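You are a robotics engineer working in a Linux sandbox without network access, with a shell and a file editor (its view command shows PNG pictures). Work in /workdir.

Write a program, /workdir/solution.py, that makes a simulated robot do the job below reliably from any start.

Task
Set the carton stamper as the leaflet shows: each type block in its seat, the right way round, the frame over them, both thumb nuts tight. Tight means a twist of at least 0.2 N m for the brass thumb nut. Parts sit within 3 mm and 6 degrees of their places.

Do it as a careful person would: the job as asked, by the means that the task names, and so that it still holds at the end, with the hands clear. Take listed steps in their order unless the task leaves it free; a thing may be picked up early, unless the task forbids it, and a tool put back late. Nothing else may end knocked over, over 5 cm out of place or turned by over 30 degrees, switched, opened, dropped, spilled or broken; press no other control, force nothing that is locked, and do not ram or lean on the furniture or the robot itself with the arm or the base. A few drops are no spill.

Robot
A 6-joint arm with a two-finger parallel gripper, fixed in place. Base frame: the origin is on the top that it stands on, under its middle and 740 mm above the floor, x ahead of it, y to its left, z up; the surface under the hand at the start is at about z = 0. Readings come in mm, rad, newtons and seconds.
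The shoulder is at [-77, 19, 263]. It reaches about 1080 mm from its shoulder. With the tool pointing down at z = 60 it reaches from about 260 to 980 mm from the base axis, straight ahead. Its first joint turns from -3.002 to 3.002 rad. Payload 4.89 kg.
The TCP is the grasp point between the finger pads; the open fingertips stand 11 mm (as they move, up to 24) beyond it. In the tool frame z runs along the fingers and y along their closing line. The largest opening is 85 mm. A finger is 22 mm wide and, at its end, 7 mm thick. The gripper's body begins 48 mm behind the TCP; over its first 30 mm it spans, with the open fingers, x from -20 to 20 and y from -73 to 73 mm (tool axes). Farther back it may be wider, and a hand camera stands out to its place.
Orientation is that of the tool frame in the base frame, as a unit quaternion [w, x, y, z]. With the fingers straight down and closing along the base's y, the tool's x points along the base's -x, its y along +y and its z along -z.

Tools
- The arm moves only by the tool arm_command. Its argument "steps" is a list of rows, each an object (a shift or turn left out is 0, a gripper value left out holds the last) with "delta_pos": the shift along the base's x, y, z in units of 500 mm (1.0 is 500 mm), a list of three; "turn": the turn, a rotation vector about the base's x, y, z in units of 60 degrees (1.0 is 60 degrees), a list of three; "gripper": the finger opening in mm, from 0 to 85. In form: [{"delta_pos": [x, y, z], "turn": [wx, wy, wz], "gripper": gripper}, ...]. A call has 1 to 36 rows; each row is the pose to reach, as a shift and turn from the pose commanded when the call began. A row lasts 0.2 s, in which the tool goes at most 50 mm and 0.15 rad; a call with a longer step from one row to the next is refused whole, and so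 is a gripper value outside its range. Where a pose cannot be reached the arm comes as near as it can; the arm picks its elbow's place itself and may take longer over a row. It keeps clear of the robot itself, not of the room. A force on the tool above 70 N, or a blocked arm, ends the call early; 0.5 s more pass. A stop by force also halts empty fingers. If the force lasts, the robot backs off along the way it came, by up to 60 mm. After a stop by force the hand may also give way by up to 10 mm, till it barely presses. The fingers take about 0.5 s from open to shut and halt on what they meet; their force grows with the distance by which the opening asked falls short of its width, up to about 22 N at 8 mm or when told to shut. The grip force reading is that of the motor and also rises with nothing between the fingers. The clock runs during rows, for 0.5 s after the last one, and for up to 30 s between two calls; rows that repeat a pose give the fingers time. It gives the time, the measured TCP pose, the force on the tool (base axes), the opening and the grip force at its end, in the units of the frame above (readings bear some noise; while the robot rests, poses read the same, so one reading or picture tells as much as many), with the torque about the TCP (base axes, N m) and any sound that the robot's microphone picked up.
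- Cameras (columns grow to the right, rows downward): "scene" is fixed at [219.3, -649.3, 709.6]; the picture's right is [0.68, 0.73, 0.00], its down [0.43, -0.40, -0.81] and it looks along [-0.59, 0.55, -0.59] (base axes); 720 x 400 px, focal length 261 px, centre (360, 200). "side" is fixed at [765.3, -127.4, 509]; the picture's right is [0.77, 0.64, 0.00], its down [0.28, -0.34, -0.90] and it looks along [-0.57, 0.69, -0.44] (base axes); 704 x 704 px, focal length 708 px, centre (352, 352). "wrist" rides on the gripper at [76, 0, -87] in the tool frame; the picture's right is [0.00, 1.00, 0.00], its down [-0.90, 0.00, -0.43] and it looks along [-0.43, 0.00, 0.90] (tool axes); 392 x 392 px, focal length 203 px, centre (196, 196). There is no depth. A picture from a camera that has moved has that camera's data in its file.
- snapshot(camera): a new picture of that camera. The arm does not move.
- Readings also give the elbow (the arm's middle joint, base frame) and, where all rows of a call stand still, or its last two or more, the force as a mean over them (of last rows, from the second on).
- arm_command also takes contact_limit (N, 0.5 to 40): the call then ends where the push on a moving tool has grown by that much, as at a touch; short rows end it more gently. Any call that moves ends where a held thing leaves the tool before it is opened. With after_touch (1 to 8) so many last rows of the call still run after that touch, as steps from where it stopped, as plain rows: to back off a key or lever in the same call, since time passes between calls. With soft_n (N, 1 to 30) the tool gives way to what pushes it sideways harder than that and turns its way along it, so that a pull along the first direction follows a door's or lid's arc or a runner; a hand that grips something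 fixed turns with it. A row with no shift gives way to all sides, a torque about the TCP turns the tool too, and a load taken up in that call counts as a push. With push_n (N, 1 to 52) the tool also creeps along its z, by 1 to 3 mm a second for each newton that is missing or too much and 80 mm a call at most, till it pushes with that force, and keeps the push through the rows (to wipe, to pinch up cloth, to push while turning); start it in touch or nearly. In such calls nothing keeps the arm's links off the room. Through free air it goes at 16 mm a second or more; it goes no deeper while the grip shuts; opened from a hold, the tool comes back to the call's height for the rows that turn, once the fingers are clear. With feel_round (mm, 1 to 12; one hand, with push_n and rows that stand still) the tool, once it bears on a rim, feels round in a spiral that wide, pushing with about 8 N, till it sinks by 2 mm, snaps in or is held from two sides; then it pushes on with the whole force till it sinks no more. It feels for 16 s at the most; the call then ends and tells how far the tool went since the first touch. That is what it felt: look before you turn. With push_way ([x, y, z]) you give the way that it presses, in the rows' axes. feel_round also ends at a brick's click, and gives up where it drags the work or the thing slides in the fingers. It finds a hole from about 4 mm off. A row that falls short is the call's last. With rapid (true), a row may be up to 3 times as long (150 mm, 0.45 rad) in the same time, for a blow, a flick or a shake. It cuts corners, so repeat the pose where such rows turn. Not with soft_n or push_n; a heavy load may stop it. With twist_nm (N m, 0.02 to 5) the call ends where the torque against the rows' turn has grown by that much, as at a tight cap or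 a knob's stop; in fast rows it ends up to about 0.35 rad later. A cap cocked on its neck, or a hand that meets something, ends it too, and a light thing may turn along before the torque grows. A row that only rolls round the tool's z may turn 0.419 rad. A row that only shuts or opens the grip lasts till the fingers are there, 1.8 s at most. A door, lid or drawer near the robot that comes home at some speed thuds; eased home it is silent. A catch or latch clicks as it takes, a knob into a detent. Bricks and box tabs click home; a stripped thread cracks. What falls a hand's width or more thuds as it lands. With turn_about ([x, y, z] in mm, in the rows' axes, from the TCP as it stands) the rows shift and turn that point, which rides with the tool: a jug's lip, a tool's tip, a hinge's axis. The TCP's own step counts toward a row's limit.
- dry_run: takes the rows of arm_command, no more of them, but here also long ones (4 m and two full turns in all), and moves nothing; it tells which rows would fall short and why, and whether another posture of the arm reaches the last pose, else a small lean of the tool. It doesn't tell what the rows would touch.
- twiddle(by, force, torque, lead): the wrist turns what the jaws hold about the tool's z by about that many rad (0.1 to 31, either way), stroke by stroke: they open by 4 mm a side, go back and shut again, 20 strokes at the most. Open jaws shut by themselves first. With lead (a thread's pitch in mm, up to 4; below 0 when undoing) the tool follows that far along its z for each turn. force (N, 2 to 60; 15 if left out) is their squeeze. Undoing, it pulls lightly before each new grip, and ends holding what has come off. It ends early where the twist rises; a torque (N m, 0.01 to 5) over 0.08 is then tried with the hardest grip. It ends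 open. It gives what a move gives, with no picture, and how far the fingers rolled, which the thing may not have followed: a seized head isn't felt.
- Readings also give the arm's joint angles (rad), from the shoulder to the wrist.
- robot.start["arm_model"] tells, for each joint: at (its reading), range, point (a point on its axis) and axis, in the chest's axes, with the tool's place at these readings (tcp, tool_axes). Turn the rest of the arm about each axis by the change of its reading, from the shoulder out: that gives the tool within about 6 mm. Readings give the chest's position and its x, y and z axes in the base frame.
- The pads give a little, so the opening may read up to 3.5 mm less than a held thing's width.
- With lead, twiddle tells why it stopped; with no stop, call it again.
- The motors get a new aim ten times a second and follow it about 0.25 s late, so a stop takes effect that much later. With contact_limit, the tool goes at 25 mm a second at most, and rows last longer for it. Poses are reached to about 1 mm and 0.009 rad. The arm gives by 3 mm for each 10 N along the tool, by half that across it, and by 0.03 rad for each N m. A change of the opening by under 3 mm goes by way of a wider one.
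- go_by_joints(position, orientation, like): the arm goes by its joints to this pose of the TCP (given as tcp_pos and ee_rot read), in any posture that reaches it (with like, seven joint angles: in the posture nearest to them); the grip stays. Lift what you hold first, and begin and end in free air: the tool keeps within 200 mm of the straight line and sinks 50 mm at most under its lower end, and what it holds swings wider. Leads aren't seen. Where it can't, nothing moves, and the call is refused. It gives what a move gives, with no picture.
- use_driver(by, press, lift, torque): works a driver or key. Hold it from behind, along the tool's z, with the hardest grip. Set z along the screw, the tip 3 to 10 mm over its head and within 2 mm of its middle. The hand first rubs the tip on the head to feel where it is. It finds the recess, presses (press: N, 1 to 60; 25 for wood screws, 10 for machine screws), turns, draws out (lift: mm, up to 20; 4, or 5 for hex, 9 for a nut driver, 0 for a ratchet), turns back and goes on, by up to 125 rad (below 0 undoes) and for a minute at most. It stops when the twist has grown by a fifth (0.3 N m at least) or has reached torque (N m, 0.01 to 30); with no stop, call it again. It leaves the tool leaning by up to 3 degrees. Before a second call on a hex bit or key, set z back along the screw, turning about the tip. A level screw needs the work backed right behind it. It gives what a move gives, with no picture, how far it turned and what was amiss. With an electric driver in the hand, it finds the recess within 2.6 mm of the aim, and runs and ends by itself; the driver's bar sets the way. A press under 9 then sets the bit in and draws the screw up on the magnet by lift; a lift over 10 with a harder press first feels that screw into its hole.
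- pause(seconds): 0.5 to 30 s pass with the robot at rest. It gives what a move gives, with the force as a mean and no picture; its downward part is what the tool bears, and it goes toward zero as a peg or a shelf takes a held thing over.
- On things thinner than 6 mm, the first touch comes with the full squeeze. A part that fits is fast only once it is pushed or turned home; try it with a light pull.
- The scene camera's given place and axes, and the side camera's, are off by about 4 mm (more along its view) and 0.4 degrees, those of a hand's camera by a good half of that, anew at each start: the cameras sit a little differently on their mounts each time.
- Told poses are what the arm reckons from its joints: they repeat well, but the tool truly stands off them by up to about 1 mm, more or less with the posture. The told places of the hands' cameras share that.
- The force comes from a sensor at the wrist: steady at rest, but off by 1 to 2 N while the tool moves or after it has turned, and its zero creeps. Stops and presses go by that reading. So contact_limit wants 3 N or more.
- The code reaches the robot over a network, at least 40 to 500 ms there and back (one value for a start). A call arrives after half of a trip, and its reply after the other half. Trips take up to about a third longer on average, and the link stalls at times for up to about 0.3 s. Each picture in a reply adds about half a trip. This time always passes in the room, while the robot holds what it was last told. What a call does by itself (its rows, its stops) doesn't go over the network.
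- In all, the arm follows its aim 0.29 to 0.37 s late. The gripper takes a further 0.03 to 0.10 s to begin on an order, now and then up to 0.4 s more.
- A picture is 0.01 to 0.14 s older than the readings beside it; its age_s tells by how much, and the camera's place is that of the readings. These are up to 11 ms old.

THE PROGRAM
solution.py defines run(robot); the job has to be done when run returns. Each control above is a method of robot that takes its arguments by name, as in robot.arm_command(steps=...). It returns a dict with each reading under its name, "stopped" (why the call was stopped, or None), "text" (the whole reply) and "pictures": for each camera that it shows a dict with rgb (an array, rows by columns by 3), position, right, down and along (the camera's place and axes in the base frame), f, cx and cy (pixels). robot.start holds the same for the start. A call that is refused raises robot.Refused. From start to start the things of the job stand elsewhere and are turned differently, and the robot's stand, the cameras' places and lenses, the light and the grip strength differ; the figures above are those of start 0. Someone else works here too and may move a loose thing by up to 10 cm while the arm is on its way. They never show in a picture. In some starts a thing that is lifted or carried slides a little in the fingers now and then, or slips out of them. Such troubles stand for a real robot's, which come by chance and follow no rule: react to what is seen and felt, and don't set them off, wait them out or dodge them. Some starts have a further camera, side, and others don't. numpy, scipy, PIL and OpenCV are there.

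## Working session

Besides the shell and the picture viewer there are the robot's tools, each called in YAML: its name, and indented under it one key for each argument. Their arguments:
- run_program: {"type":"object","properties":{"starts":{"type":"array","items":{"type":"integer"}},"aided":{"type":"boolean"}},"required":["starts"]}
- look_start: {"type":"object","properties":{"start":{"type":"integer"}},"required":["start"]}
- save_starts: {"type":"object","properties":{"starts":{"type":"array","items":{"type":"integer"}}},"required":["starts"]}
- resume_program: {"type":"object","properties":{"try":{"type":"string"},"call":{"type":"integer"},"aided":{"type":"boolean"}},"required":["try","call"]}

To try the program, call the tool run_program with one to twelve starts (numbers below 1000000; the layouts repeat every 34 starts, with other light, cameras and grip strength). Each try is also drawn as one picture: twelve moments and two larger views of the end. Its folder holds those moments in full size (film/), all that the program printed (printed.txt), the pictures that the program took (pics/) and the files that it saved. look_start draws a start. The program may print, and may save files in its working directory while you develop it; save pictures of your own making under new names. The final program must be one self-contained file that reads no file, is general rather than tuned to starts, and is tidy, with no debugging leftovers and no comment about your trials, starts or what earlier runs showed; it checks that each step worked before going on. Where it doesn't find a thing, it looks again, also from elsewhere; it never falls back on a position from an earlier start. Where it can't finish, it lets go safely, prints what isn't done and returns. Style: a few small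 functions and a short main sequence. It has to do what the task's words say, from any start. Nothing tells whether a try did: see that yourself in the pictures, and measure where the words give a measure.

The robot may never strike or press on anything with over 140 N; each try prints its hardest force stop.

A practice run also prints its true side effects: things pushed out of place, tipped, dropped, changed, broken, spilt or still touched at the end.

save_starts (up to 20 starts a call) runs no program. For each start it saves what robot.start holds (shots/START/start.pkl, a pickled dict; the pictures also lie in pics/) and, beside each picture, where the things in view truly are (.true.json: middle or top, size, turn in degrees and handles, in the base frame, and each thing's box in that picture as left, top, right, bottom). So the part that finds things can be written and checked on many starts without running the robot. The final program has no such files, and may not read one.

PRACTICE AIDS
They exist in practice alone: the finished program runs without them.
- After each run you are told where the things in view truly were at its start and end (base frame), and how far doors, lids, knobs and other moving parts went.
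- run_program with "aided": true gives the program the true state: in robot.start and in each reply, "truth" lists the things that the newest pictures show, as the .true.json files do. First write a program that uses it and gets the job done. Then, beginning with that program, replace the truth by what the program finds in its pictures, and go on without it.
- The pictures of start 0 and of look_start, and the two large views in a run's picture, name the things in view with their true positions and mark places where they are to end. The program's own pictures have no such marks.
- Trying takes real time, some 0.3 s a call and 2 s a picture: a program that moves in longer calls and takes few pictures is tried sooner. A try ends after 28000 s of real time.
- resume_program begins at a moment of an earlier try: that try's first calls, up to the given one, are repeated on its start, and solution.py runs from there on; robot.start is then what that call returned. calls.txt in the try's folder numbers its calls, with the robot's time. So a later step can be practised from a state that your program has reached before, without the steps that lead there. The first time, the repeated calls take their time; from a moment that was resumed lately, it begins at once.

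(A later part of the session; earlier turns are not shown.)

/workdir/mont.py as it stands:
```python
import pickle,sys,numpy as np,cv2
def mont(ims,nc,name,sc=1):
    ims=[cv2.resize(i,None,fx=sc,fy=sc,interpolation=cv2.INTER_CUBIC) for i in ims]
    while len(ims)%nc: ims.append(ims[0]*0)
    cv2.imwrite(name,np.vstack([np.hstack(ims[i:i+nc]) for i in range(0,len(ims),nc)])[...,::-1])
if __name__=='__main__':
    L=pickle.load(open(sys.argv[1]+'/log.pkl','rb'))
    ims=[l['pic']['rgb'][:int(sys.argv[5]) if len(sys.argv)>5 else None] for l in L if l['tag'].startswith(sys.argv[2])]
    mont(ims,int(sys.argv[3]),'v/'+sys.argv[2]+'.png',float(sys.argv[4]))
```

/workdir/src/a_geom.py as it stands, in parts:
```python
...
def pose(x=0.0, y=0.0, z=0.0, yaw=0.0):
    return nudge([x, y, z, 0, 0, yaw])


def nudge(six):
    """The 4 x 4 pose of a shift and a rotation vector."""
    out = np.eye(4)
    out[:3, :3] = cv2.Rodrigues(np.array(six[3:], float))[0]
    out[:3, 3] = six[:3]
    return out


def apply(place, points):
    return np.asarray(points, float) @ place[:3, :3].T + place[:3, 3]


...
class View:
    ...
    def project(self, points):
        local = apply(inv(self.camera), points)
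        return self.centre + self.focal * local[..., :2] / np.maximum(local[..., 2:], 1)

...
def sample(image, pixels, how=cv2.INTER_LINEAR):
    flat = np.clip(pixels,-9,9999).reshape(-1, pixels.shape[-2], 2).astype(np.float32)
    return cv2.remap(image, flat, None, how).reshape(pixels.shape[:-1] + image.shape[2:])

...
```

View /workdir/v/l.png

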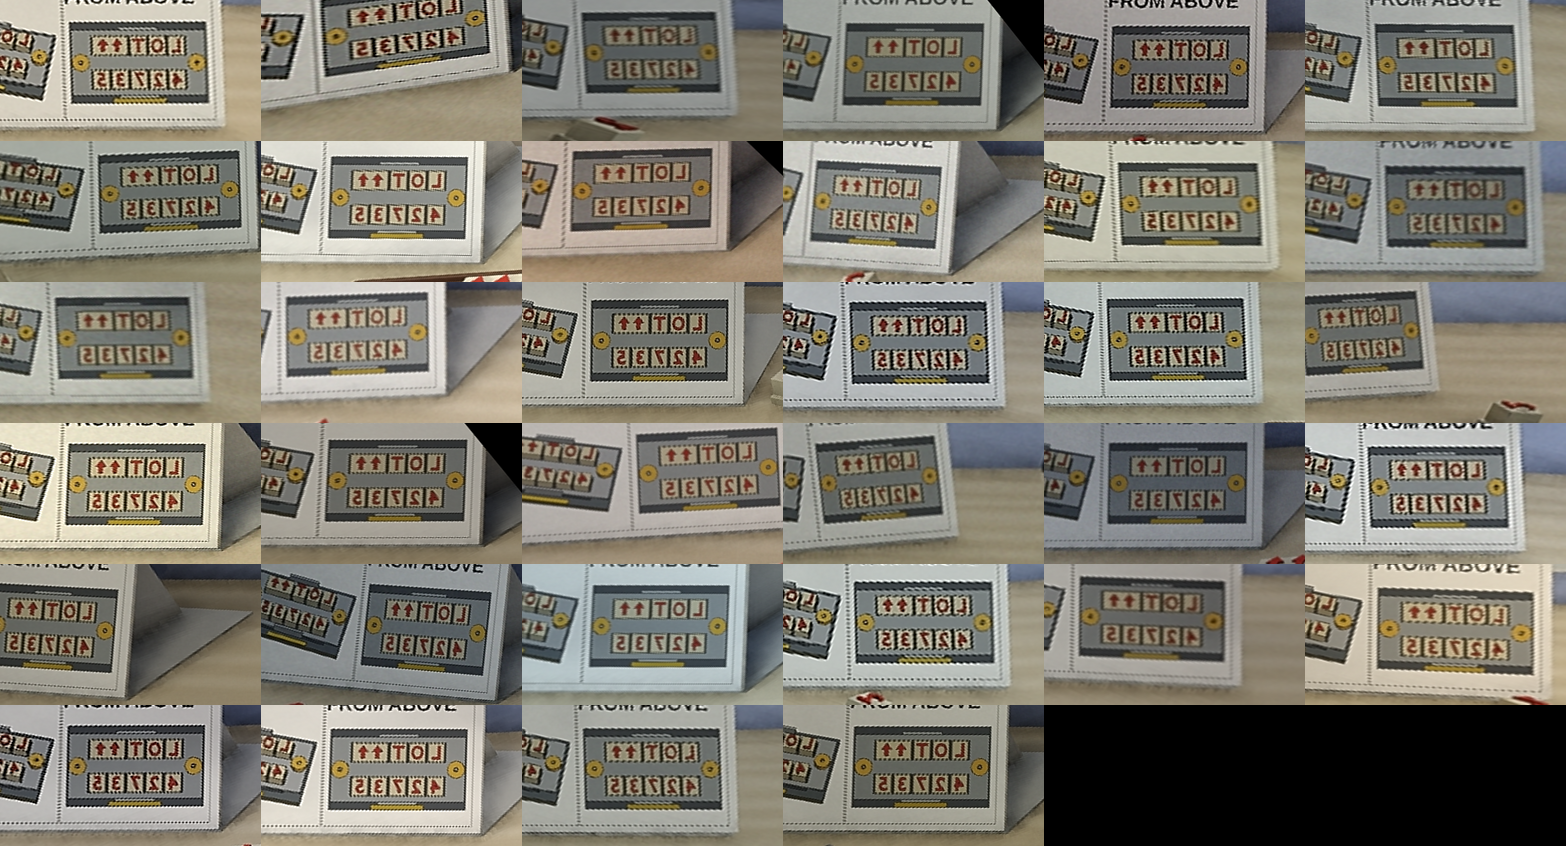

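```bash
cd /workdir; cat > src/b_edges.py <<'E'
def rectangle(half_x, half_y, top, wall, y0=0.0, sense=1):
    """Points along the top edges of a box (sense 1) or a window (-1): place, outward normal, wall height."""
    rows = []
    for s in (-1, 1):
        rows += [(x, y0 + s * half_y, top, 0, s * sense, 0, wall) for x in np.arange(3 - half_x, half_x - 2, 4)]
        rows += [(s * half_x, y0 + y, top, s * sense, 0, 0, wall) for y in np.arange(3 - half_y, half_y - 2, 2)]
    return np.array(rows, float)


def circle(radius, top, wall, x0=0.0, sense=1, count=16):
    return np.array([(x0 + radius * np.cos(a), radius * np.sin(a), top, sense * np.cos(a), sense * np.sin(a), 0, wall)
                     for a in np.arange(count) * 2 * np.pi / count])


def match_edges(view, place, model, reach, cue):
    """For the model's points: where, across its edge, the picture has its steepest step."""
    points, outward = model[:, :3].copy(), model[:, 3:6]
    facing = (((inv(place) @ view.camera)[:3, 3] - points) * outward).sum(1) > 0
    points[facing, 2] -= model[facing, 6]
    pixels = view.project(apply(place, points))
    along = view.project(apply(place, points + np.cross([0, 0, 1], outward))) - pixels
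    along /= norm(along, axis=1, keepdims=True) + 1e-9
    across = along[:, ::-1] * [-1, 1]
    offsets = np.arange(-reach - 1, reach + 1.1, 0.25)
    line = pixels[:, None] + offsets[:, None] * across[:, None]
    profile = np.mean([sample(view.rgb, line + k * along[:, None], cv2.INTER_CUBIC) for k in (-1, 0, 1)], axis=0)
    slope = 4 * ndimage.gaussian_filter1d(profile, 2.5, axis=1, order=1, mode="nearest")
    step = norm(slope, axis=2) / 1.7 if cue is None else slope @ cue
    best = (step * np.exp(-(offsets / (reach + 1)) ** 2))[:, 1:-1].argmax(1) + 1
    a, b, c = (step[np.arange(len(best)), best + k] for k in (-1, 0, 1))
    offset = offsets[best] + np.clip(0.125 * (c - a) / np.maximum(2 * b - a - c, 1e-3), -1, 1)
    seen = sample(view.clear, line).min(1) > 0.99
    keep = seen & (b > 5)
    return points[keep], (pixels + offset[:, None] * across)[keep], across[keep], seen.sum()


def solve(residuals, spread, start=None, scale=0.5, rounds=4):
    """Robust least squares for small parameters, each expected within its spread (0: fixed)."""
    spread = np.asarray(spread, float)
    free = np.diag(spread)[spread > 0]
    x = np.zeros(len(free)) if start is None else start[spread > 0] / spread[spread > 0]
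    for _ in range(rounds):
        error = residuals(x @ free)
        slope = np.array([residuals(x @ free + 0.01 * row) - error for row in free]) * 100
        weighted = slope / (scale ** 2 + error ** 2)
        x -= np.linalg.solve(weighted @ slope.T + np.eye(len(x)), weighted @ error + x)
    return x @ free


def edge_errors(views, matches, place):
    return np.concatenate([((v.project(apply(place, points)) - pixels) * across).sum(1)
                           for v, (points, pixels, across, _) in zip(views, matches)])


def fit_edges(views, place, model, spread, cue=None, reaches=(8, 4, 2)):
    """Refine a pose by the model's edges. Gives the pose and the share of visible edges that fit."""
    change = np.zeros(6)
    for reach in reaches:
        matches = [match_edges(v, place @ nudge(change), model, reach, cue) for v in views]
        change = solve(lambda c: edge_errors(views, matches, place @ nudge(c)), spread, change, reach / 4)
    place = place @ nudge(change)
    return place, (abs(edge_errors(views, matches, place)) < 1).sum() / (sum(m[3] for m in matches) + 5)
E
cat > dv.py <<'E'
import glob,pickle
for f in sorted(glob.glob('/workdir/src/*.py')): exec(open(f).read())
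from mont import mont
def load(run,tag,mount=np.eye(4)):
    out=[]
    for l in pickle.load(open(run+'/log.pkl','rb')):
        if l['tag']==tag:
            H=np.eye(4);H[:3,:3]=l['R'];H[:3,3]=l['p']
            out.append(View(l['pic'],H if l['cam']=='wrist' else None,l['last']['grip_width'],mount))
    return out
def draw(v,T,M,sc=2):
    im=cv2.resize(v.rgb.clip(0,255).astype(np.uint8),None,fx=sc,fy=sc,interpolation=cv2.INTER_CUBIC)
    for p in v.project(apply(T,M[:,:3])): cv2.circle(im,tuple(int(x) for x in (p+.5)*sc),0,(255,0,0),-1)
    return im
def desc(T):
    e=Rotation.from_matrix(T[:3,:3]).as_euler('ZYX',degrees=True)
    return f'{T[:3,3].round(2)} yaw {e[0]:.2f} pitch {e[1]:.2f} roll {e[2]:.2f}'
np.set_printoptions(suppress=True,linewidth=200)
E
cat > t4.py <<'E'
from dv import *
mt=pickle.load(open('mount0.pkl','rb'))
def frame(d):
    hx,hy,wx,wy,y0,hole,r,th=d
    o=rectangle(hx,hy,0,th); k=rectangle(103,50,0,4); 
    return np.vstack([o[~((abs(o[:,0])<34))],rectangle(wx,wy,0,th,y0,-1),rectangle(wx,wy,0,th,-y0,-1),circle(r,0,0,hole,-1),circle(r,0,0,-hole,-1)])
d0=np.array([103,50,72.5,14.6,26,89.5,3.6,4.])
M=frame(d0)
V=load('runs/004_start0','frame',mt)[:3]+load('runs/006_start0','fr',mt)[:1]+load('runs/007_start0','fr',mt)[:1]+load('runs/008_start0','fr',mt)[:1]
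COOL=np.array([.85,0,-1])
for cue in (COOL,None):
    T,q=fit_edges(V,pose(164,211,22,89*DEG),M,[5,5,5,0,0,.1],cue); print(desc(T),q)
    for v in V:
        t,q=fit_edges([v],T,M,[5,5,5,.1,.1,.1],cue); print('   ',desc(t),round(q,2))
# per-edge offsets
M0=M.copy(); M0[:,6]=0
import collections
acc=collections.defaultdict(list)
for v in V:
    for i,row in enumerate(M0):
        p,px,ac,_=match_edges(v,T,row[None],2,None)
        if len(p):
            e=((px-v.project(apply(T,p)))*ac).sum()/((v.project(apply(T,p+row[3:6]))-v.project(apply(T,p)))*ac).sum()
            facing=(((inv(T)@v.camera)[:3,3]-row[:3])@row[3:6])>0
            key=('hole',np.sign(row[0]),round(row[3]*np.sign(row[0]))) if i>=len(M)-32 else ('x',row[0]) if row[3] else ('y',round(row[1],1))
            acc[key,bool(facing)].append(e)
for k in sorted(acc,key=str): print(*k[0],k[1],len(acc[k]),np.median(acc[k]).round(2),end=' | ')
print()
H=load('runs/008_start0','fr',mt)
ims=[]
g=T@pose(0,-52); g[2,3]+=50
Mg=M.copy(); Mg[:,1]+=52
for roll in (0,-4,-8):
    for cue in (COOL,None):
        t,q=fit_edges([H[1]],g@nudge([0,0,0,roll*DEG,0,0]),Mg,[3,1,3,.2,.1,.03],cue,(16,8,4,2)); print(desc(t),q,'|',desc(inv(H[1].hand)@t))
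ims.append(draw(H[1],t,Mg)[:620,:480])
t,q=fit_edges([H[2]],H[2].hand@inv(H[1].hand)@t,Mg,[3,1,3,.2,.1,.03],None,(16,8,4,2)); print(desc(t),q,'|',desc(inv(H[2].hand)@t))
ims.append(draw(H[2],t,Mg)[:620,:480]); mont(ims,2,'v/f.png')
E
python3 t4.py
```

```text
[164.92 210.8   23.53] yaw 88.96 pitch 0.00 roll 0.00 0.680406852248394
    [164.71 210.83  23.52] yaw 89.02 pitch -0.09 roll -0.54 0.75
    [164.59 210.6   24.98] yaw 88.93 pitch 0.61 roll 0.20 0.85
    [164.92 211.11  23.82] yaw 88.97 pitch 0.07 roll -0.42 0.69
    [165.29 210.52  24.57] yaw 88.90 pitch -1.18 roll 0.49 0.72
    [165.21 210.43  25.36] yaw 89.02 pitch 0.79 roll -0.88 0.74
    [165.18 211.4   23.99] yaw 88.97 pitch 0.32 roll 2.09 0.62
[164.95 210.6   23.5 ] yaw 88.98 pitch 0.00 roll 0.00 0.6807486631016043
    [164.74 210.8   23.  ] yaw 89.04 pitch 0.16 roll -0.85 0.65
    [164.61 210.41  24.77] yaw 88.97 pitch 0.30 roll 0.20 0.87
    [164.8  210.98  23.78] yaw 89.05 pitch -0.06 roll -0.34 0.64
    [165.47 210.42  24.77] yaw 88.78 pitch -0.07 roll 4.06 0.74
    [165.12 210.39  23.81] yaw 89.05 pitch 0.66 roll -0.13 0.76
    [165.18 211.38  23.32] yaw 89.06 pitch 0.19 roll 0.60 0.8
hole -1.0 -1 False 1 0.19 | hole -1.0 -1 True 14 0.85 | hole -1.0 0 False 11 -0.09 | hole -1.0 0 True 11 0.45 | hole -1.0 1 False 18 -0.52 | hole -1.0 1 True 2 0.11 | hole 1.0 -1 False 5 -0.13 | hole 1.0 -1 True 20 0.85 | hole 1.0 0 False 14 0.15 | hole 1.0 0 True 16 0.43 | hole 1.0 1 False 20 0.11 | hole 1.0 1 True 5 -0.02 | x -103.0 False 113 -0.32 | x -72.5 True 104 0.23 | x 103.0 False 221 0.1 | x 72.5 False 52 -0.44 | x 72.5 True 91 0.05 | y -11.4 False 105 -0.37 | y -11.4 True 67 -0.13 | y -40.6 False 59 -0.14 | y -40.6 True 105 0.34 | y -50.0 False 98 -0.13 | y -50.0 True 81 0.5 | y 11.4 False 137 -0.24 | y 11.4 True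 70 0.17 | y 40.6 False 35 -0.29 | y 40.6 True 160 -0.26 | y 50.0 False 162 0.07 | 
[216.74 210.12  71.12] yaw 89.18 pitch 0.59 roll 2.46 0.6130653266331658 | [ 1.16  0.57 28.36] yaw -0.23 pitch 11.42 roll -177.48
[216.31 209.96  71.11] yaw 88.99 pitch -0.18 roll -0.22 0.7294685990338164 | [ 1.    0.14 28.4 ] yaw -0.04 pitch 12.18 roll 179.88
[216.74 210.12  71.13] yaw 89.18 pitch 0.60 roll 2.46 0.6180904522613065 | [ 1.16  0.57 28.35] yaw -0.24 pitch 11.41 roll -177.48
[216.31 209.96  71.12] yaw 89.00 pitch -0.17 roll -0.22 0.7294685990338164 | [ 1.    0.14 28.4 ] yaw -0.04 pitch 12.18 roll 179.88
[216.81 210.16  71.94] yaw 89.23 pitch 1.12 roll 2.03 0.605 | [ 1.03  0.65 27.55] yaw -0.28 pitch 10.89 roll -177.92
[216.31 209.97  71.11] yaw 89.00 pitch -0.17 roll -0.21 0.7281553398058253 | [ 1.    0.15 28.4 ] yaw -0.05 pitch 12.18 roll 179.89
[622.08  55.14 482.02] yaw -140.37 pitch -9.40 roll -0.56 0.4626865671641791 | [ 0.74 -1.33 27.21] yaw -0.06 pitch 21.46 roll 179.73
```

View /workdir/v/f.png

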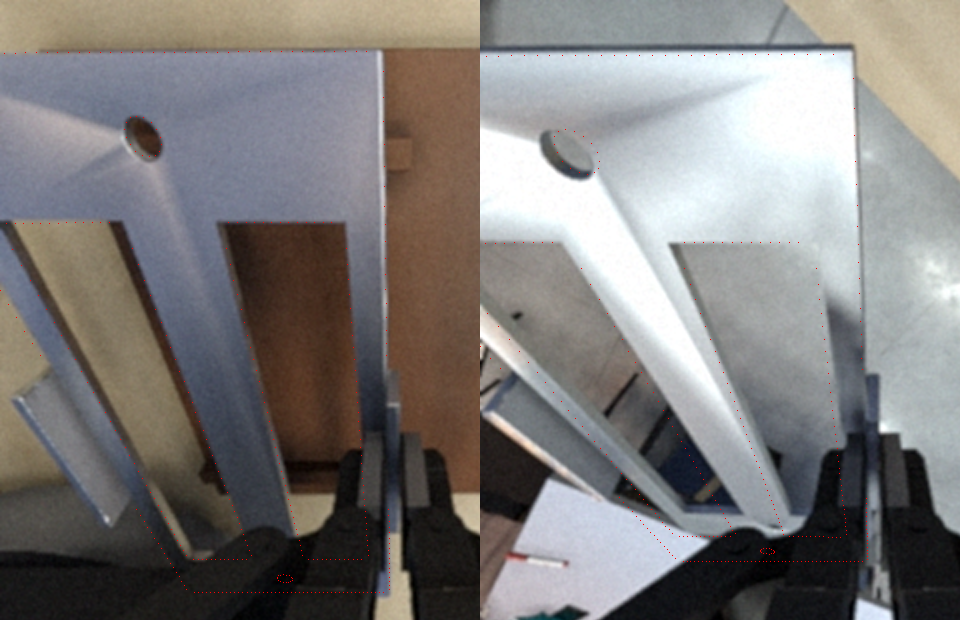

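```bash
cd /workdir; cat > src/m_arm.py <<'E'
def wrap(angle):
    return (angle + np.pi) % (2 * np.pi) - np.pi


def downward(x, y, z, yaw, lean=0.0):
    """A hand pose with the fingers down, leaning about their closing line."""
    return pose(x, y, z, yaw) @ nudge([0, 0, 0, 0, np.pi + lean, 0])


def heading(hand):
    return np.arctan2(-hand[0, 1], hand[1, 1])


def raised(place, by):
    return pose(z=by) @ place


def rotation_vector(matrix):
    return Rotation.from_matrix(matrix[:3, :3]).as_rotvec()


class Arm:
    def __init__(self, robot):
        self.robot = robot
        self.mount = np.eye(4)
        self.note(robot.start)
        self.aim = self.hand

    def note(self, reply):
        self.hand = pose(*reply["tcp_pos"])
        self.hand[:3, :3] = Rotation.from_quat(np.roll(reply["ee_rot"], -1)).as_matrix()
        self.opening, self.joints = reply["grip_width"], reply["joint angles"]
        self.last = reply
        return reply

    def wrist_angle(self, hand):
        """The last joint's angle at a hand pose."""
        def swing(h):
            x, y, _ = apply(h, [0, 0, -242]) - [60, 0, 0]
            return np.arctan2(y, x) - np.arcsin(min(1, 134 / np.hypot(x, y))) - heading(h)
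        return wrap(self.joints[6] + swing(hand) - swing(self.hand))

    def between(self, start, goal):
        """The straight way between two poses, turning as the wrist allows: its function and its turn."""
        turn = wrap(heading(goal) - heading(start))
        turn += 2 * np.pi * round((self.wrist_angle(start) - self.wrist_angle(goal) - turn) / (2 * np.pi))
        tilt = rotation_vector(pose(yaw=-turn) @ goal @ inv(start))

        def at(t):
            place = pose(yaw=turn * t) @ nudge([0, 0, 0, *tilt * t]) @ start
            place[:3, 3] = start[:3, 3] + t * (goal[:3, 3] - start[:3, 3])
            return place
        return at, np.hypot(turn, norm(tilt))

    def send(self, poses, grip=None, **options):
        rows = [{"delta_pos": ((p[:3, 3] - self.aim[:3, 3]) / 500).tolist(),
                 "turn": (rotation_vector(p @ inv(self.aim)) / (60 * DEG)).tolist()} for p in poses]
        if grip is not None:
            rows[0]["gripper"] = float(grip)
        reply = self.note(self.robot.arm_command(steps=rows, **options))
        arrived = not reply["stopped"] and "out of reach" not in reply["text"]
        self.aim = poses[-1] if arrived and "push_n" not in options else self.hand
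        return arrived

    def move(self, goal, step=48.0, **options):
        at, turn = self.between(self.aim, goal)
        length = max(norm(goal[:3, 3] - self.aim[:3, 3]), 335 * turn)
        count = 1.5 * length / step
        legs = int(count // 33) + 1
        ease = np.linspace(0, 1, int(count / legs) + 2)[1:]
        ease = ease ** 2 * (3 - 2 * ease)
        return all(self.send([at((leg + t) / legs) for t in ease], **options) for leg in range(legs))

    def grip(self, opening):
        self.note(self.robot.arm_command(steps=[{"gripper": float(opening)}]))
        return self.opening

    def look(self, tag=''):
        rep = self.robot.snapshot(camera="wrist")
        LOG.append(dict(tag=tag,cam='wrist',pic=rep['pictures']['wrist'],p=self.hand[:3,3].copy(),R=self.hand[:3,:3].copy(),truth=rep.get('truth'),mount=self.mount,last=dict(grip_width=self.opening)))
        return View(rep["pictures"]["wrist"], self.hand, self.opening, self.mount)
LOG=[]
E
cat > proto_common.py <<'E'
import pickle
np.set_printoptions(suppress=True,linewidth=200,precision=2)
def desc(T):
    e=Rotation.from_matrix(T[:3,:3]).as_euler('ZYX',degrees=True)
    return f'{T[:3,3].round(1)} y{e[0]:.1f} p{e[1]:.1f} r{e[2]:.1f}'
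def run(robot):
    a=Arm(robot); a.mount=nudge([-.09,.19,-2.63,.0013,-.0011,-.0017])
    try: go(a,robot)
    finally: pickle.dump(LOG,open('log.pkl','wb'))
def side(a,tag='s'):
    rep=a.robot.snapshot(camera='side'); LOG.append(dict(tag=tag,cam='side',pic=rep['pictures']['side'],p=a.hand[:3,3],R=a.hand[:3,:3],last=dict(grip_width=0)))
def tr(a,name): return [(t['centre'],t['yaw'],t['tilt']) for t in a.last.get('truth',[]) if name in t['name']]
PL=pose(235,474.6,0,161.9*DEG)
o=rectangle(103,50,0,0)
FRAME=np.vstack([o[abs(o[:,0])>34],rectangle(72.5,14.75,0,0,26,-1),rectangle(72.5,14.75,0,0,-26,-1),circle(3.5,0,0,89,-1),circle(3.5,0,0,-89,-1)])
E
cat > proto.py <<'E'
def go(a,robot):
    a.move(downward(235,474,350,0))
    for (x,y,z,yaw),(sx,sy) in zip([(190,760,5,90),(198,614,5,3),(256,664,5,90),(124,736,5,90),(256,712,5,90),(124,616,5,90),(422,713,0,-7),(190,712,5,90),(445,610,0,66)],[(57,26),(28.5,26),(0,26),(-42.75,26),(57,-26),(28.5,-26),(0,-26),(-28.5,-26),(-57,-26)]):
        g=downward(x,y,z+39,yaw*DEG)
        a.move(raised(g,65),grip=38); a.move(raised(g,20)); a.move(g,contact_limit=6); a.grip(0); a.move(raised(g,65))
        t=PL@downward(sx,sy,51,0)
        a.move(raised(t,55)); a.move(raised(t,10)); a.move(raised(t,-3),step=3,contact_limit=6); h=a.hand[2,3]-t[2,3]
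        if h>2: a.send([a.aim]*2,push_n=6,feel_round=3)
        print(sx,sy,round(h,1),(inv(t)@a.hand)[:3,3]); a.grip(35); a.move(raised(a.aim,55))
    a.move(PL@downward(45,0,120,0),grip=85); a.look('b'); print(a.last['time_s'])
    F=pose(164.9,210.7,22.5,89*DEG)
    g=F@downward(0,-52,1.5,np.pi,-11*DEG)@pose(z=-24.3)
    a.move(raised(g,70),grip=16); 
    a.move(raised(g,18)); a.move(raised(g,-4),step=3,contact_limit=3); print((inv(g)@a.hand)[:3,3]); a.move(raised(g,a.hand[2,3]-g[2,3]+.5)); print(a.grip(0))
    Mg=FRAME.copy(); Mg[:,1]+=52
    held=inv(a.hand)@F@pose(0,-52)
    def chk(n):
        nonlocal held
        t,q=fit_edges([a.look('fr')],a.hand@held,Mg,[3,.5,3,.02,.1,.01],None,(16,8,4,2)); held=inv(a.hand)@t; print(n,desc(t),round(q,2),'|',desc(held))
    chk('shut'); a.move(raised(a.aim,40),step=15); chk('up'); a.note(robot.pause(seconds=10)); chk('wait')
    T=PL@pose(0,-52,26.5)
    a.move(raised(T,45)@inv(held),step=25); chk('over')
    a.move(raised(T,25)@inv(held),step=25); chk('near'); side(a); print(desc(T))
    a.move(raised(T,25)@inv(held))
    a.move(raised(T,-2)@inv(held),step=3,contact_limit=6); chk('down'); side(a); print(a.last['contact_force'],tr(a,'frame'))
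    a.grip(8); a.move(raised(a.aim,50),step=10); print(tr(a,'frame')); side(a)
    a.move(PL@downward(45,0,120,0),grip=85); a.look('b')
E
cat src/*.py proto_common.py proto.py > solution.py
```

```text
(no output)
```

run_program:
  starts: [0]
  aided: true

```text
start 0: the program ran to its end; ended at 287 s after 122 calls; force stops 0; side effects: none; picture: runs/010_start0/film.png
truly, at the start (base frame, mm): steel stamp plate middle [235.0, 474.0, 19.0], turned 162.0 degrees; arrows block middle [124.0, 736.0, 21.0], turned 90.0 degrees; letter t block middle [256.0, 664.0, 21.0], turned 90.0 degrees; letter o block middle [198.0, 614.0, 21.0], turned 3.0 degrees; letter l block middle [190.0, 760.0, 21.0], turned 90.0 degrees; figure five block middle [445.0, 610.0, 16.0], turned 66.0 degrees; figure three block middle [190.0, 712.0, 21.0], turned 90.0 degrees; figure seven block middle [422.0, 713.0, 16.0], turned -7.0 degrees; figure two block middle [124.0, 616.0, 21.0], turned 90.0 degrees; figure four block middle [256.0, 712.0, 21.0], turned 90.0 degrees; silver clamping frame middle [164.0, 211.0, 27.0], turned 89.0 degrees; brass thumb nut middle [306.0, 205.0, 8.0], turned -60.0 degrees; brass thumb nut middle [351.0, 342.0, 7.0], turned 53.0 degrees; carton stamper leaflet middle [-59.0, 476.0, 133.0], turned 91.0 degrees; figure one block middle [190.0, 664.0, 21.0], turned 90.0 degrees
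truly, at the end (base frame, mm): steel stamp plate middle [235.0, 474.0, 19.0], turned 162.0 degrees; arrows block middle [267.0, 436.0, 28.0], turned 162.0 degrees; letter t block middle [226.0, 449.0, 28.0], turned 162.0 degrees; letter o block middle [199.0, 458.0, 28.0], turned 162.0 degrees; letter l block middle [172.0, 468.0, 28.0], turned 162.0 degrees; figure five block middle [298.0, 481.0, 28.0], turned 162.0 degrees; figure three block middle [270.0, 490.0, 28.0], turned 162.0 degrees; figure seven block middle [243.0, 499.0, 28.0], turned 162.0 degrees; figure two block middle [216.0, 507.0, 28.0], turned 162.0 degrees; figure four block middle [188.0, 518.0, 28.0], turned 162.0 degrees; silver clamping frame middle [236.0, 475.0, 30.0], turned 162.0 degrees; brass thumb nut middle [306.0, 205.0, 8.0], turned -60.0 degrees; brass thumb nut middle [351.0, 342.0, 7.0], turned 53.0 degrees; figure one block middle [190.0, 664.0, 21.0], turned 90.0 degrees; wooden type tray middle [190.0, 688.0, 6.0], turned 90.0 degrees; carton stamper leaflet middle [-59.0, 476.0, 133.0], turned 91.0 degrees
57 26 0.2 [-0.48 -0.06 -0.2 ]
28.5 26 2.5 [-2.14  0.64  0.1 ]
0 26 4.2 [-1.39  0.33 -4.7 ]
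-42.75 26 -0.3 [-0.02  0.43  0.3 ]
57 -26 7.5 [-3.15 -1.26 -5.1 ]
28.5 -26 8.0 [-0.67  0.5  -5.3 ]
0 -26 -2.1 [0.02 0.32 2.1 ]
-28.5 -26 0.0 [0.39 0.46 0.  ]
-57 -26 0.1 [ 0.74 -0.13 -0.1 ]
234.2
[ 0.34 -0.88 -0.11]
4.0
shut [217.  210.3  23. ] y89.0 p0.0 r0.5 0.91 | [ 1.1 -0.1 25.6] y0.0 p11.2 r-179.3
up [217.7 210.2  61.5] y89.2 p0.0 r0.6 0.73 | [ 1.   0.7 26.8] y-0.1 p11.2 r-179.2
wait [217.7 210.2  61.4] y89.2 p-0.1 r0.3 0.73 | [ 1.   0.6 26.9] y-0.1 p11.3 r-179.5
over [250.7 522.8  72. ] y162.0 p0.4 r-0.9 0.85 | [ 0.9 -0.1 26.6] y-0.1 p11.0 r179.7
near [251.2 523.6  51.6] y162.0 p0.2 r0.2 0.92 | [ 1.5  0.1 26.3] y-0.1 p11.4 r179.9
[251.2 524.   26.5] y161.9 p0.0 r0.0
down [251.6 524.6  32.3] y162.0 p1.0 r-0.7 0.7 | [ 1.   0.5 25. ] y-0.2 p10.5 r179.2
[0.6, 1.2, -0.6] [([236.0, 474.0, 35.0], 162.0, 0)]
[([236.0, 475.0, 30.0], 162.0, 0)]
```

```bash
cd /workdir; python3 -c "
from dv import *
L=pickle.load(open('runs/010_start0/log.pkl','rb'))
ims=[l['pic']['rgb'][:280] for l in L if l['tag'] in ('b','fr')]
ims=[ims[0]]+ims[-3:]+[cv2.resize(l['pic']['rgb'][340:480,240:436],None,fx=2,fy=2) for l in L if l['tag']=='s'][1:]
mont(ims,3,'v/p.png',1.3)
"
```

```text
(no output)
```

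View /workdir/v/p.png

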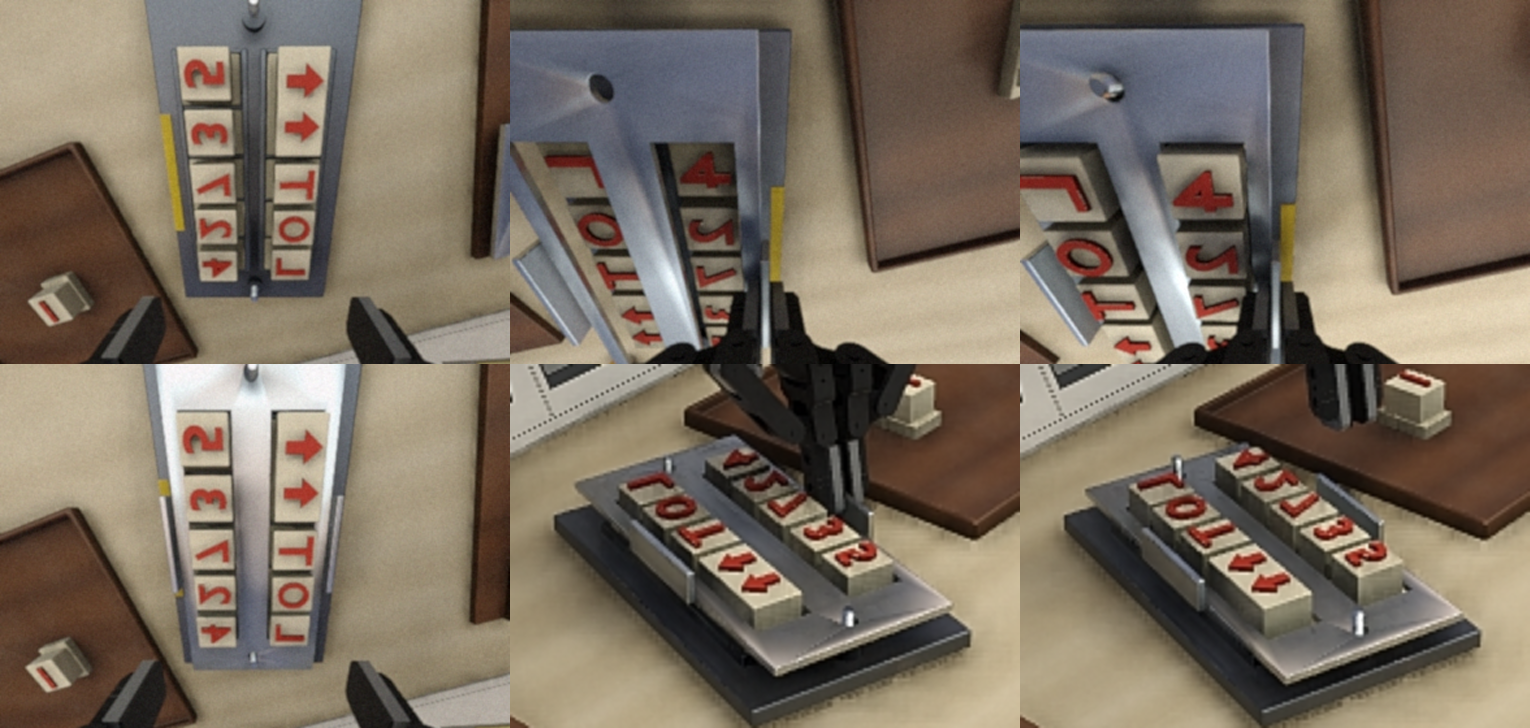

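```bash
cd /workdir; cat > proto.py <<'E'
def show(a,n):
    r=a.last; print(n,r['time_s'],desc(inv(PL)@a.hand@downward(0,0,0,0)),r['contact_force'],r['ft_torque'],r['grip_width'],tr(a,'nut'),[l for l in r['text'].split('\n')[9:] if not l.startswith(('chest','joints allow'))])
def go(a,robot):
    g=downward(351,342,29,161.9*DEG-np.pi)
    a.move(raised(g,75),grip=38); a.move(raised(g,20)); a.move(g,contact_limit=6); a.grip(0); a.look('n'); a.move(raised(g,75))
    t=PL@downward(-89,0,26+29,np.pi)
    a.move(raised(t,45)); a.look('n'); a.move(raised(t,15)); a.look('n'); a.move(raised(t,-1),step=2,contact_limit=4); show(a,'touch'); side(a)
    a.send([a.aim]*2,push_n=6,feel_round=3); show(a,'feel')
    for i in range(3):
        a.note(robot.twiddle(by=3,lead=1,torque=.3)); show(a,'tw'); a.look('n'); side(a)
E
cat src/*.py proto_common.py proto.py > solution.py
```

```text
(no output)
```

resume_program:
  try: "010_start0"
  call: 122
  aided: true

```text
start 0: the program ran to its end; ended at 379 s after 22 calls; force stops 0; side effects: none; picture: runs/011_start0/film.png
truly, at the start (base frame, mm): steel stamp plate middle [235.0, 474.0, 19.0], turned 162.0 degrees; arrows block middle [124.0, 736.0, 21.0], turned 90.0 degrees; letter t block middle [256.0, 664.0, 21.0], turned 90.0 degrees; letter o block middle [198.0, 614.0, 21.0], turned 3.0 degrees; letter l block middle [190.0, 760.0, 21.0], turned 90.0 degrees; figure five block middle [445.0, 610.0, 16.0], turned 66.0 degrees; figure three block middle [190.0, 712.0, 21.0], turned 90.0 degrees; figure seven block middle [422.0, 713.0, 16.0], turned -7.0 degrees; figure two block middle [124.0, 616.0, 21.0], turned 90.0 degrees; figure four block middle [256.0, 712.0, 21.0], turned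 90.0 degrees; silver clamping frame middle [164.0, 211.0, 27.0], turned 89.0 degrees; brass thumb nut middle [306.0, 205.0, 8.0], turned -60.0 degrees; brass thumb nut middle [351.0, 342.0, 7.0], turned 53.0 degrees; carton stamper leaflet middle [-59.0, 476.0, 133.0], turned 91.0 degrees; figure one block middle [190.0, 664.0, 21.0], turned 90.0 degrees
truly, at the end (base frame, mm): steel stamp plate middle [235.0, 474.0, 19.0], turned 162.0 degrees; arrows block middle [268.0, 436.0, 28.0], turned 162.0 degrees; letter t block middle [226.0, 449.0, 28.0], turned 162.0 degrees; letter o block middle [198.0, 458.0, 28.0], turned 162.0 degrees; letter l block middle [172.0, 468.0, 28.0], turned 162.0 degrees; figure five block middle [298.0, 480.0, 28.0], turned 161.0 degrees; figure three block middle [270.0, 489.0, 28.0], turned 162.0 degrees; figure seven block middle [243.0, 498.0, 28.0], turned 162.0 degrees; figure two block middle [216.0, 507.0, 28.0], turned 162.0 degrees; figure four block middle [188.0, 517.0, 28.0], turned 162.0 degrees; silver clamping frame middle [235.0, 474.0, 30.0], turned 161.0 degrees; brass thumb nut middle [306.0, 205.0, 8.0], turned -60.0 degrees; brass thumb nut middle [319.0, 446.0, 36.0], turned -105.0 degrees; figure one block middle [190.0, 664.0, 21.0], turned 90.0 degrees; wooden parts board middle [202.0, 210.0, 9.0], turned 89.0 degrees; wooden type tray middle [190.0, 688.0, 6.0], turned 90.0 degrees
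touch 304.5 [-88.6   0.1  60.9] y-179.7 p-0.1 r-0.1 [0.0, 0.1, 0.6] [0.0, 0.04, 0.0] 23.9 [([306.0, 205.0, 8.0], -60.0, 16), ([319.0, 446.0, 38.0], 50.0, 0)] ["stopped in row 9: the force on the tool changed by as much as was asked; the commanded pose now lies on the row's line, as far along as the tool got"]
feel 309.3 [-88.5   0.1  60.6] y-179.7 p-0.2 r0.1 [0.0, 0.2, 0.8] [0.0, -0.08, 0.01] 23.9 [([306.0, 205.0, 8.0], -60.0, 16), ([319.0, 446.0, 38.0], 50.0, 0)] ['elbow: [194.9, 145.0, 639.0]', 'the tool went since the first touch: [-0.1, -0.1, -0.2]', 'stopped in row 2: it sank and bears again, or is held from two sides; the commanded pose is now the measured one']
tw 331.2 [-88.8   0.6  62.6] y128.2 p0.1 r-0.1 [-0.6, -1.6, 0.5] [0.29, -0.11, -0.04] 56.9 [([306.0, 205.0, 8.0], -60.0, 16), ([319.0, 446.0, 37.0], -122.0, 0)] ['elbow: [194.1, 143.1, 639.9]', 'fingers rolled: 3.002', 'strokes: 3']
tw 355.0 [-88.4   0.2  64.3] y135.8 p0.3 r0.2 [-0.2, -1.2, 1.0] [0.23, -0.04, -0.04] 38.9 [([306.0, 205.0, 8.0], -60.0, 16), ([319.0, 446.0, 37.0], 67.0, 0)] ['elbow: [193.0, 141.8, 641.0]', 'fingers rolled: 3.002', 'strokes: 3']
tw 378.4 [-88.5   1.2  63.5] y144.0 p-0.2 r0.6 [-0.4, -0.7, 0.6] [0.14, -0.05, -0.03] 38.9 [([306.0, 205.0, 8.0], -60.0, 16), ([319.0, 446.0, 36.0], -105.0, 0)] ['elbow: [193.0, 141.8, 641.0]', 'fingers rolled: 3.002', 'strokes: 3']
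```

```bash
cd /workdir; python3 -c "
from dv import *
L=pickle.load(open('runs/011_start0/log.pkl','rb'))
ims=[cv2.resize(l['pic']['rgb'][140:280,98:294],None,fx=2,fy=2) for l in L if l['tag'] in ('n')]
ims=ims[:5]+[cv2.resize(l['pic']['rgb'][340:480,240:436],None,fx=2,fy=2) for l in L if l['tag']=='s'][:3]
mont(ims,4,'v/p.png',1)
"
```

```text
(no output)
```

View /workdir/v/p.png

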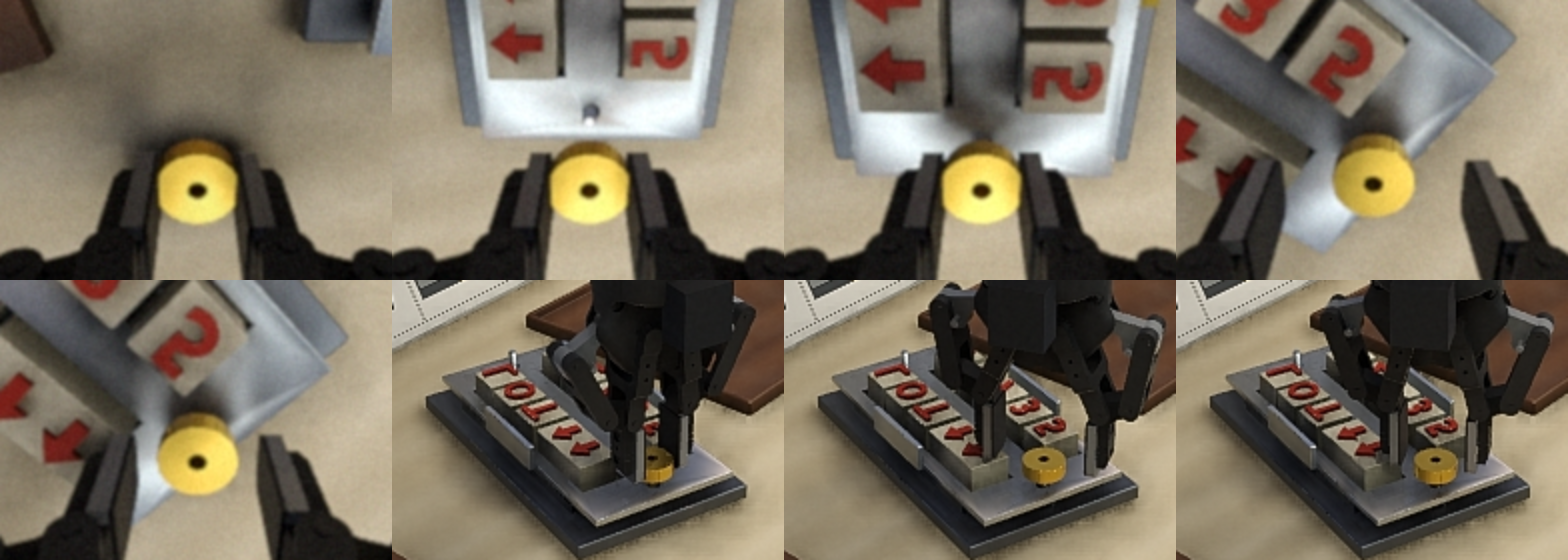

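```bash
cd /workdir; cat > proto.py <<'E'
def show(a,n):
    r=a.last; print(n,r['time_s'],desc(inv(PL)@a.hand@downward(0,0,0,0)),r['contact_force'],r['ft_torque'][2],r['grip_width'],r['finger_force'],tr(a,'nut')[-1:],(r['stopped'] or '')[:60])
def go(a,robot):
    g=downward(351,342,29,161.9*DEG-np.pi)
    a.move(raised(g,75),grip=38); a.move(raised(g,20)); a.move(g,contact_limit=6); a.grip(0); a.move(raised(g,75))
    t=PL@downward(-89,0,26+29,np.pi)
    a.move(raised(t,45)); a.move(raised(t,15)); a.move(raised(t,-1),step=2,contact_limit=4); show(a,'touch')
    z=a.hand[2,3]
    at=lambda ang,z: PL@downward(-89,0,z,np.pi+ang*DEG)
    a.move(at(-20,z-.5)); n=0
    for i in range(70):
        a.grip(31); z=max(z-.111,55)
        a.send([at(0,z),at(20,z)]); a.grip(0); t0=a.last['ft_torque'][2]
        ok=a.send([at(x,z) for x in (10,0,-10,-20)],twist_nm=.15)
        if i%8==0 or not ok: show(a,(i,t0))
        if not ok: break
    for tw in (.2,.3,.4,.5,.7):
        a.grip(31); a.send([at(0,z),at(20,z)]); a.grip(0); t0=a.last['ft_torque'][2]
        a.send([at(x,z) for x in np.linspace(19,-20,30)],twist_nm=tw); show(a,(tw,t0))
    a.grip(31); a.move(raised(a.aim,50)); side(a)
E
cat src/*.py proto_common.py proto.py > solution.py
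```

```text
(no output)
```

resume_program:
  try: "010_start0"
  call: 122
  aided: true

```text
start 0: the program ran to its end; ended at 606 s after 232 calls; force stops 0; side effects: none; picture: runs/012_start0/film.png
truly, at the start (base frame, mm): steel stamp plate middle [235.0, 474.0, 19.0], turned 162.0 degrees; arrows block middle [124.0, 736.0, 21.0], turned 90.0 degrees; letter t block middle [256.0, 664.0, 21.0], turned 90.0 degrees; letter o block middle [198.0, 614.0, 21.0], turned 3.0 degrees; letter l block middle [190.0, 760.0, 21.0], turned 90.0 degrees; figure five block middle [445.0, 610.0, 16.0], turned 66.0 degrees; figure three block middle [190.0, 712.0, 21.0], turned 90.0 degrees; figure seven block middle [422.0, 713.0, 16.0], turned -7.0 degrees; figure two block middle [124.0, 616.0, 21.0], turned 90.0 degrees; figure four block middle [256.0, 712.0, 21.0], turned 90.0 degrees; silver clamping frame middle [164.0, 211.0, 27.0], turned 89.0 degrees; brass thumb nut middle [306.0, 205.0, 8.0], turned -60.0 degrees; brass thumb nut middle [351.0, 342.0, 7.0], turned 53.0 degrees; carton stamper leaflet middle [-59.0, 476.0, 133.0], turned 91.0 degrees; figure one block middle [190.0, 664.0, 21.0], turned 90.0 degrees
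truly, at the end (base frame, mm): steel stamp plate middle [235.0, 474.0, 19.0], turned 162.0 degrees; arrows block middle [268.0, 436.0, 28.0], turned 162.0 degrees; letter t block middle [226.0, 449.0, 28.0], turned 162.0 degrees; letter o block middle [199.0, 458.0, 28.0], turned 162.0 degrees; letter l block middle [172.0, 468.0, 28.0], turned 162.0 degrees; figure five block middle [298.0, 481.0, 28.0], turned 162.0 degrees; figure three block middle [271.0, 489.0, 28.0], turned 162.0 degrees; figure seven block middle [243.0, 498.0, 28.0], turned 162.0 degrees; figure two block middle [216.0, 507.0, 28.0], turned 162.0 degrees; figure four block middle [188.0, 517.0, 28.0], turned 162.0 degrees; silver clamping frame middle [236.0, 475.0, 30.0], turned 162.0 degrees; brass thumb nut middle [306.0, 205.0, 8.0], turned -60.0 degrees; brass thumb nut middle [320.0, 446.0, 32.0], turned 0.0 degrees; figure one block middle [190.0, 664.0, 21.0], turned 90.0 degrees; wooden parts board middle [202.0, 210.0, 9.0], turned 89.0 degrees; wooden type tray middle [190.0, 688.0, 6.0], turned 90.0 degrees
touch 304.1 [-88.7  -0.2  60.1] y-179.7 p0.1 r-0.1 [0.8, 0.2, -3.7] 0.03 23.9 21.9 [([319.0, 446.0, 38.0], 50.0, 0)] stopped in row 9: the force on the tool changed by as much a
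(0, 0.0) 311.4 [-88.9   0.2  61. ] y160.0 p0.1 r-0.0 [-0.1, -1.5, 0.7] -0.03 23.9 22.1 [([319.0, 447.0, 38.0], -15.0, 0)] 
(8, 0.03) 351.8 [-88.8   0.3  61. ] y159.9 p-0.0 r0.3 [0.0, -1.0, 1.2] -0.01 24.8 22.0 [([319.0, 446.0, 37.0], -10.0, 0)] 
(16, -0.01) 391.4 [-89.3   0.7  60.6] y160.1 p-0.3 r-0.0 [-1.5, -2.0, 4.1] -0.01 23.9 21.8 [([319.0, 446.0, 36.0], 30.0, 0)] 
(24, 0.0) 431.3 [-89.1   0.2  58.9] y159.9 p-0.1 r0.1 [-0.3, -1.2, 1.4] 0.0 23.9 21.8 [([320.0, 447.0, 35.0], 29.0, 0)] 
(32, 0.01) 470.5 [-89.4   0.   58.1] y160.0 p0.1 r0.1 [0.2, -1.2, 0.9] 0.0 23.9 21.3 [([320.0, 447.0, 34.0], 29.0, 0)] 
(40, 0.01) 509.9 [-88.7  -0.1  57.1] y159.9 p-0.2 r0.2 [-0.2, -1.4, 0.4] 0.01 23.9 21.8 [([320.0, 446.0, 33.0], 29.0, 0)] 
(48, 0.01) 549.5 [-88.7   0.4  57.1] y159.9 p0.0 r0.1 [-0.3, -1.2, 0.9] 0.04 23.9 21.8 [([320.0, 446.0, 32.0], 30.0, 0)] 
(49, 0.04) 554.2 [-88.7   0.5  57. ] y-178.9 p0.0 r0.1 [-0.3, -0.6, 0.9] -0.27 23.9 21.4 [([320.0, 446.0, 32.0], 4.0, 0)] stopped in row 4: the torque grew by the amount asked; the c
(0.2, 0.01) 562.6 [-89.    0.2  55.1] y179.2 p-0.0 r0.0 [0.2, -1.6, 0.8] -0.13 23.9 21.7 [([320.0, 446.0, 32.0], 4.0, 0)] stopped in row 19: the torque grew by the amount asked; the 
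(0.3, -0.03) 570.7 [-88.7   0.3  55. ] y178.1 p-0.0 r0.0 [-0.3, -0.5, 0.5] -0.05 23.9 22.1 [([320.0, 446.0, 32.0], 4.0, 0)] stopped in row 18: the torque grew by the amount asked; the 
(0.4, 0.01) 581.7 [-88.8   0.2  54.8] y160.7 p0.1 r0.1 [-0.1, -1.4, 0.8] 0.2 25.9 21.9 [([320.0, 446.0, 32.0], 2.0, 0)] 
(0.5, -0.01) 592.5 [-88.6   0.2  54.6] y160.8 p-0.1 r-0.1 [0.1, -1.9, 0.9] 0.19 25.6 21.7 [([320.0, 446.0, 32.0], 1.0, 0)] 
(0.7, 0.0) 603.0 [-88.6   0.1  54.8] y160.8 p0.0 r-0.3 [0.2, -1.0, 1.6] 0.2 25.6 21.9 [([320.0, 446.0, 32.0], 0.0, 0)]
```

```bash
cd /workdir; cat > proto.py <<'E'
def go(a,robot):
    a.mount=np.eye(4)
    TH={}
    def look(tag):
        a.look(tag)
        for t in LOG[-1]['truth']+robot.start['truth']: TH[t['name'],round(t['centre'][0]/25),round(t['centre'][1]/25)]=t
    x,y,_=a.hand[:3,3]
    a.move(downward(x,y,420,0)); a.grip(0); f=a.last['finger_force']; a.grip(85)
    k=min(1,500/np.hypot(x,y))
    for yaw in (0,90,180,270):
        h=downward(x*k,y*k,420,yaw*DEG)
        if abs(a.wrist_angle(h))>2.9: h=downward(x*k,y*k,420,(yaw+30)*DEG)
        a.move(h); look('pan')
    get=lambda n:[t for t in TH.values() if n in t['name']]
    p=get('plate')[0]; x,y,_=p['centre']; az=np.arctan2(y,x)
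    for yaw in (120,30,-60,-150):
        a.move(downward(x,y,330,az+yaw*DEG)); look('over')
    for yaw,z,dx,dy in ((-120,150,40,0),(-120,120,40,50),(0,120,40,0),(120,120,40,-50),(60,150,90,0)):
        a.move(pose(x,y,0,az+yaw*DEG)@downward(dx,dy,z,0)); look('cal')
    for t in get('block')+get('nut')+get('frame'):
        x,y,_=t['centre']; az=np.arctan2(y,x); yaw=az
        if 'block' in t['name']: yaw=min((t['yaw']*DEG,t['yaw']*DEG+np.pi),key=lambda w:abs(wrap(w-2.5)))
        if x<30: a.move(raised(a.aim,320-a.aim[2,3])); a.move(downward(x,y,320,yaw))
        hs=((76,110),(0,85)) if 'block' in t['name'] else ((76,80),(15,110)) if 'nut' in t['name'] else ((60,130),)
        for dx,z in hs:
            if not a.move(pose(x,y,0,yaw)@downward(dx,0,z,0),grip=38): print('short',t['name'],dx)
            look(t['name'])
        a.move(raised(a.aim,(320 if x<30 else 120)-a.aim[2,3]))
        if x<30: a.move(downward(*p['centre'][:2],320,yaw))
    LOG.append(dict(tag='truth',truth=list(TH.values())))
    print(f,a.last['time_s'])
E
cat src/*.py proto_common.py proto.py > solution.py
```

```text
(no output)
```

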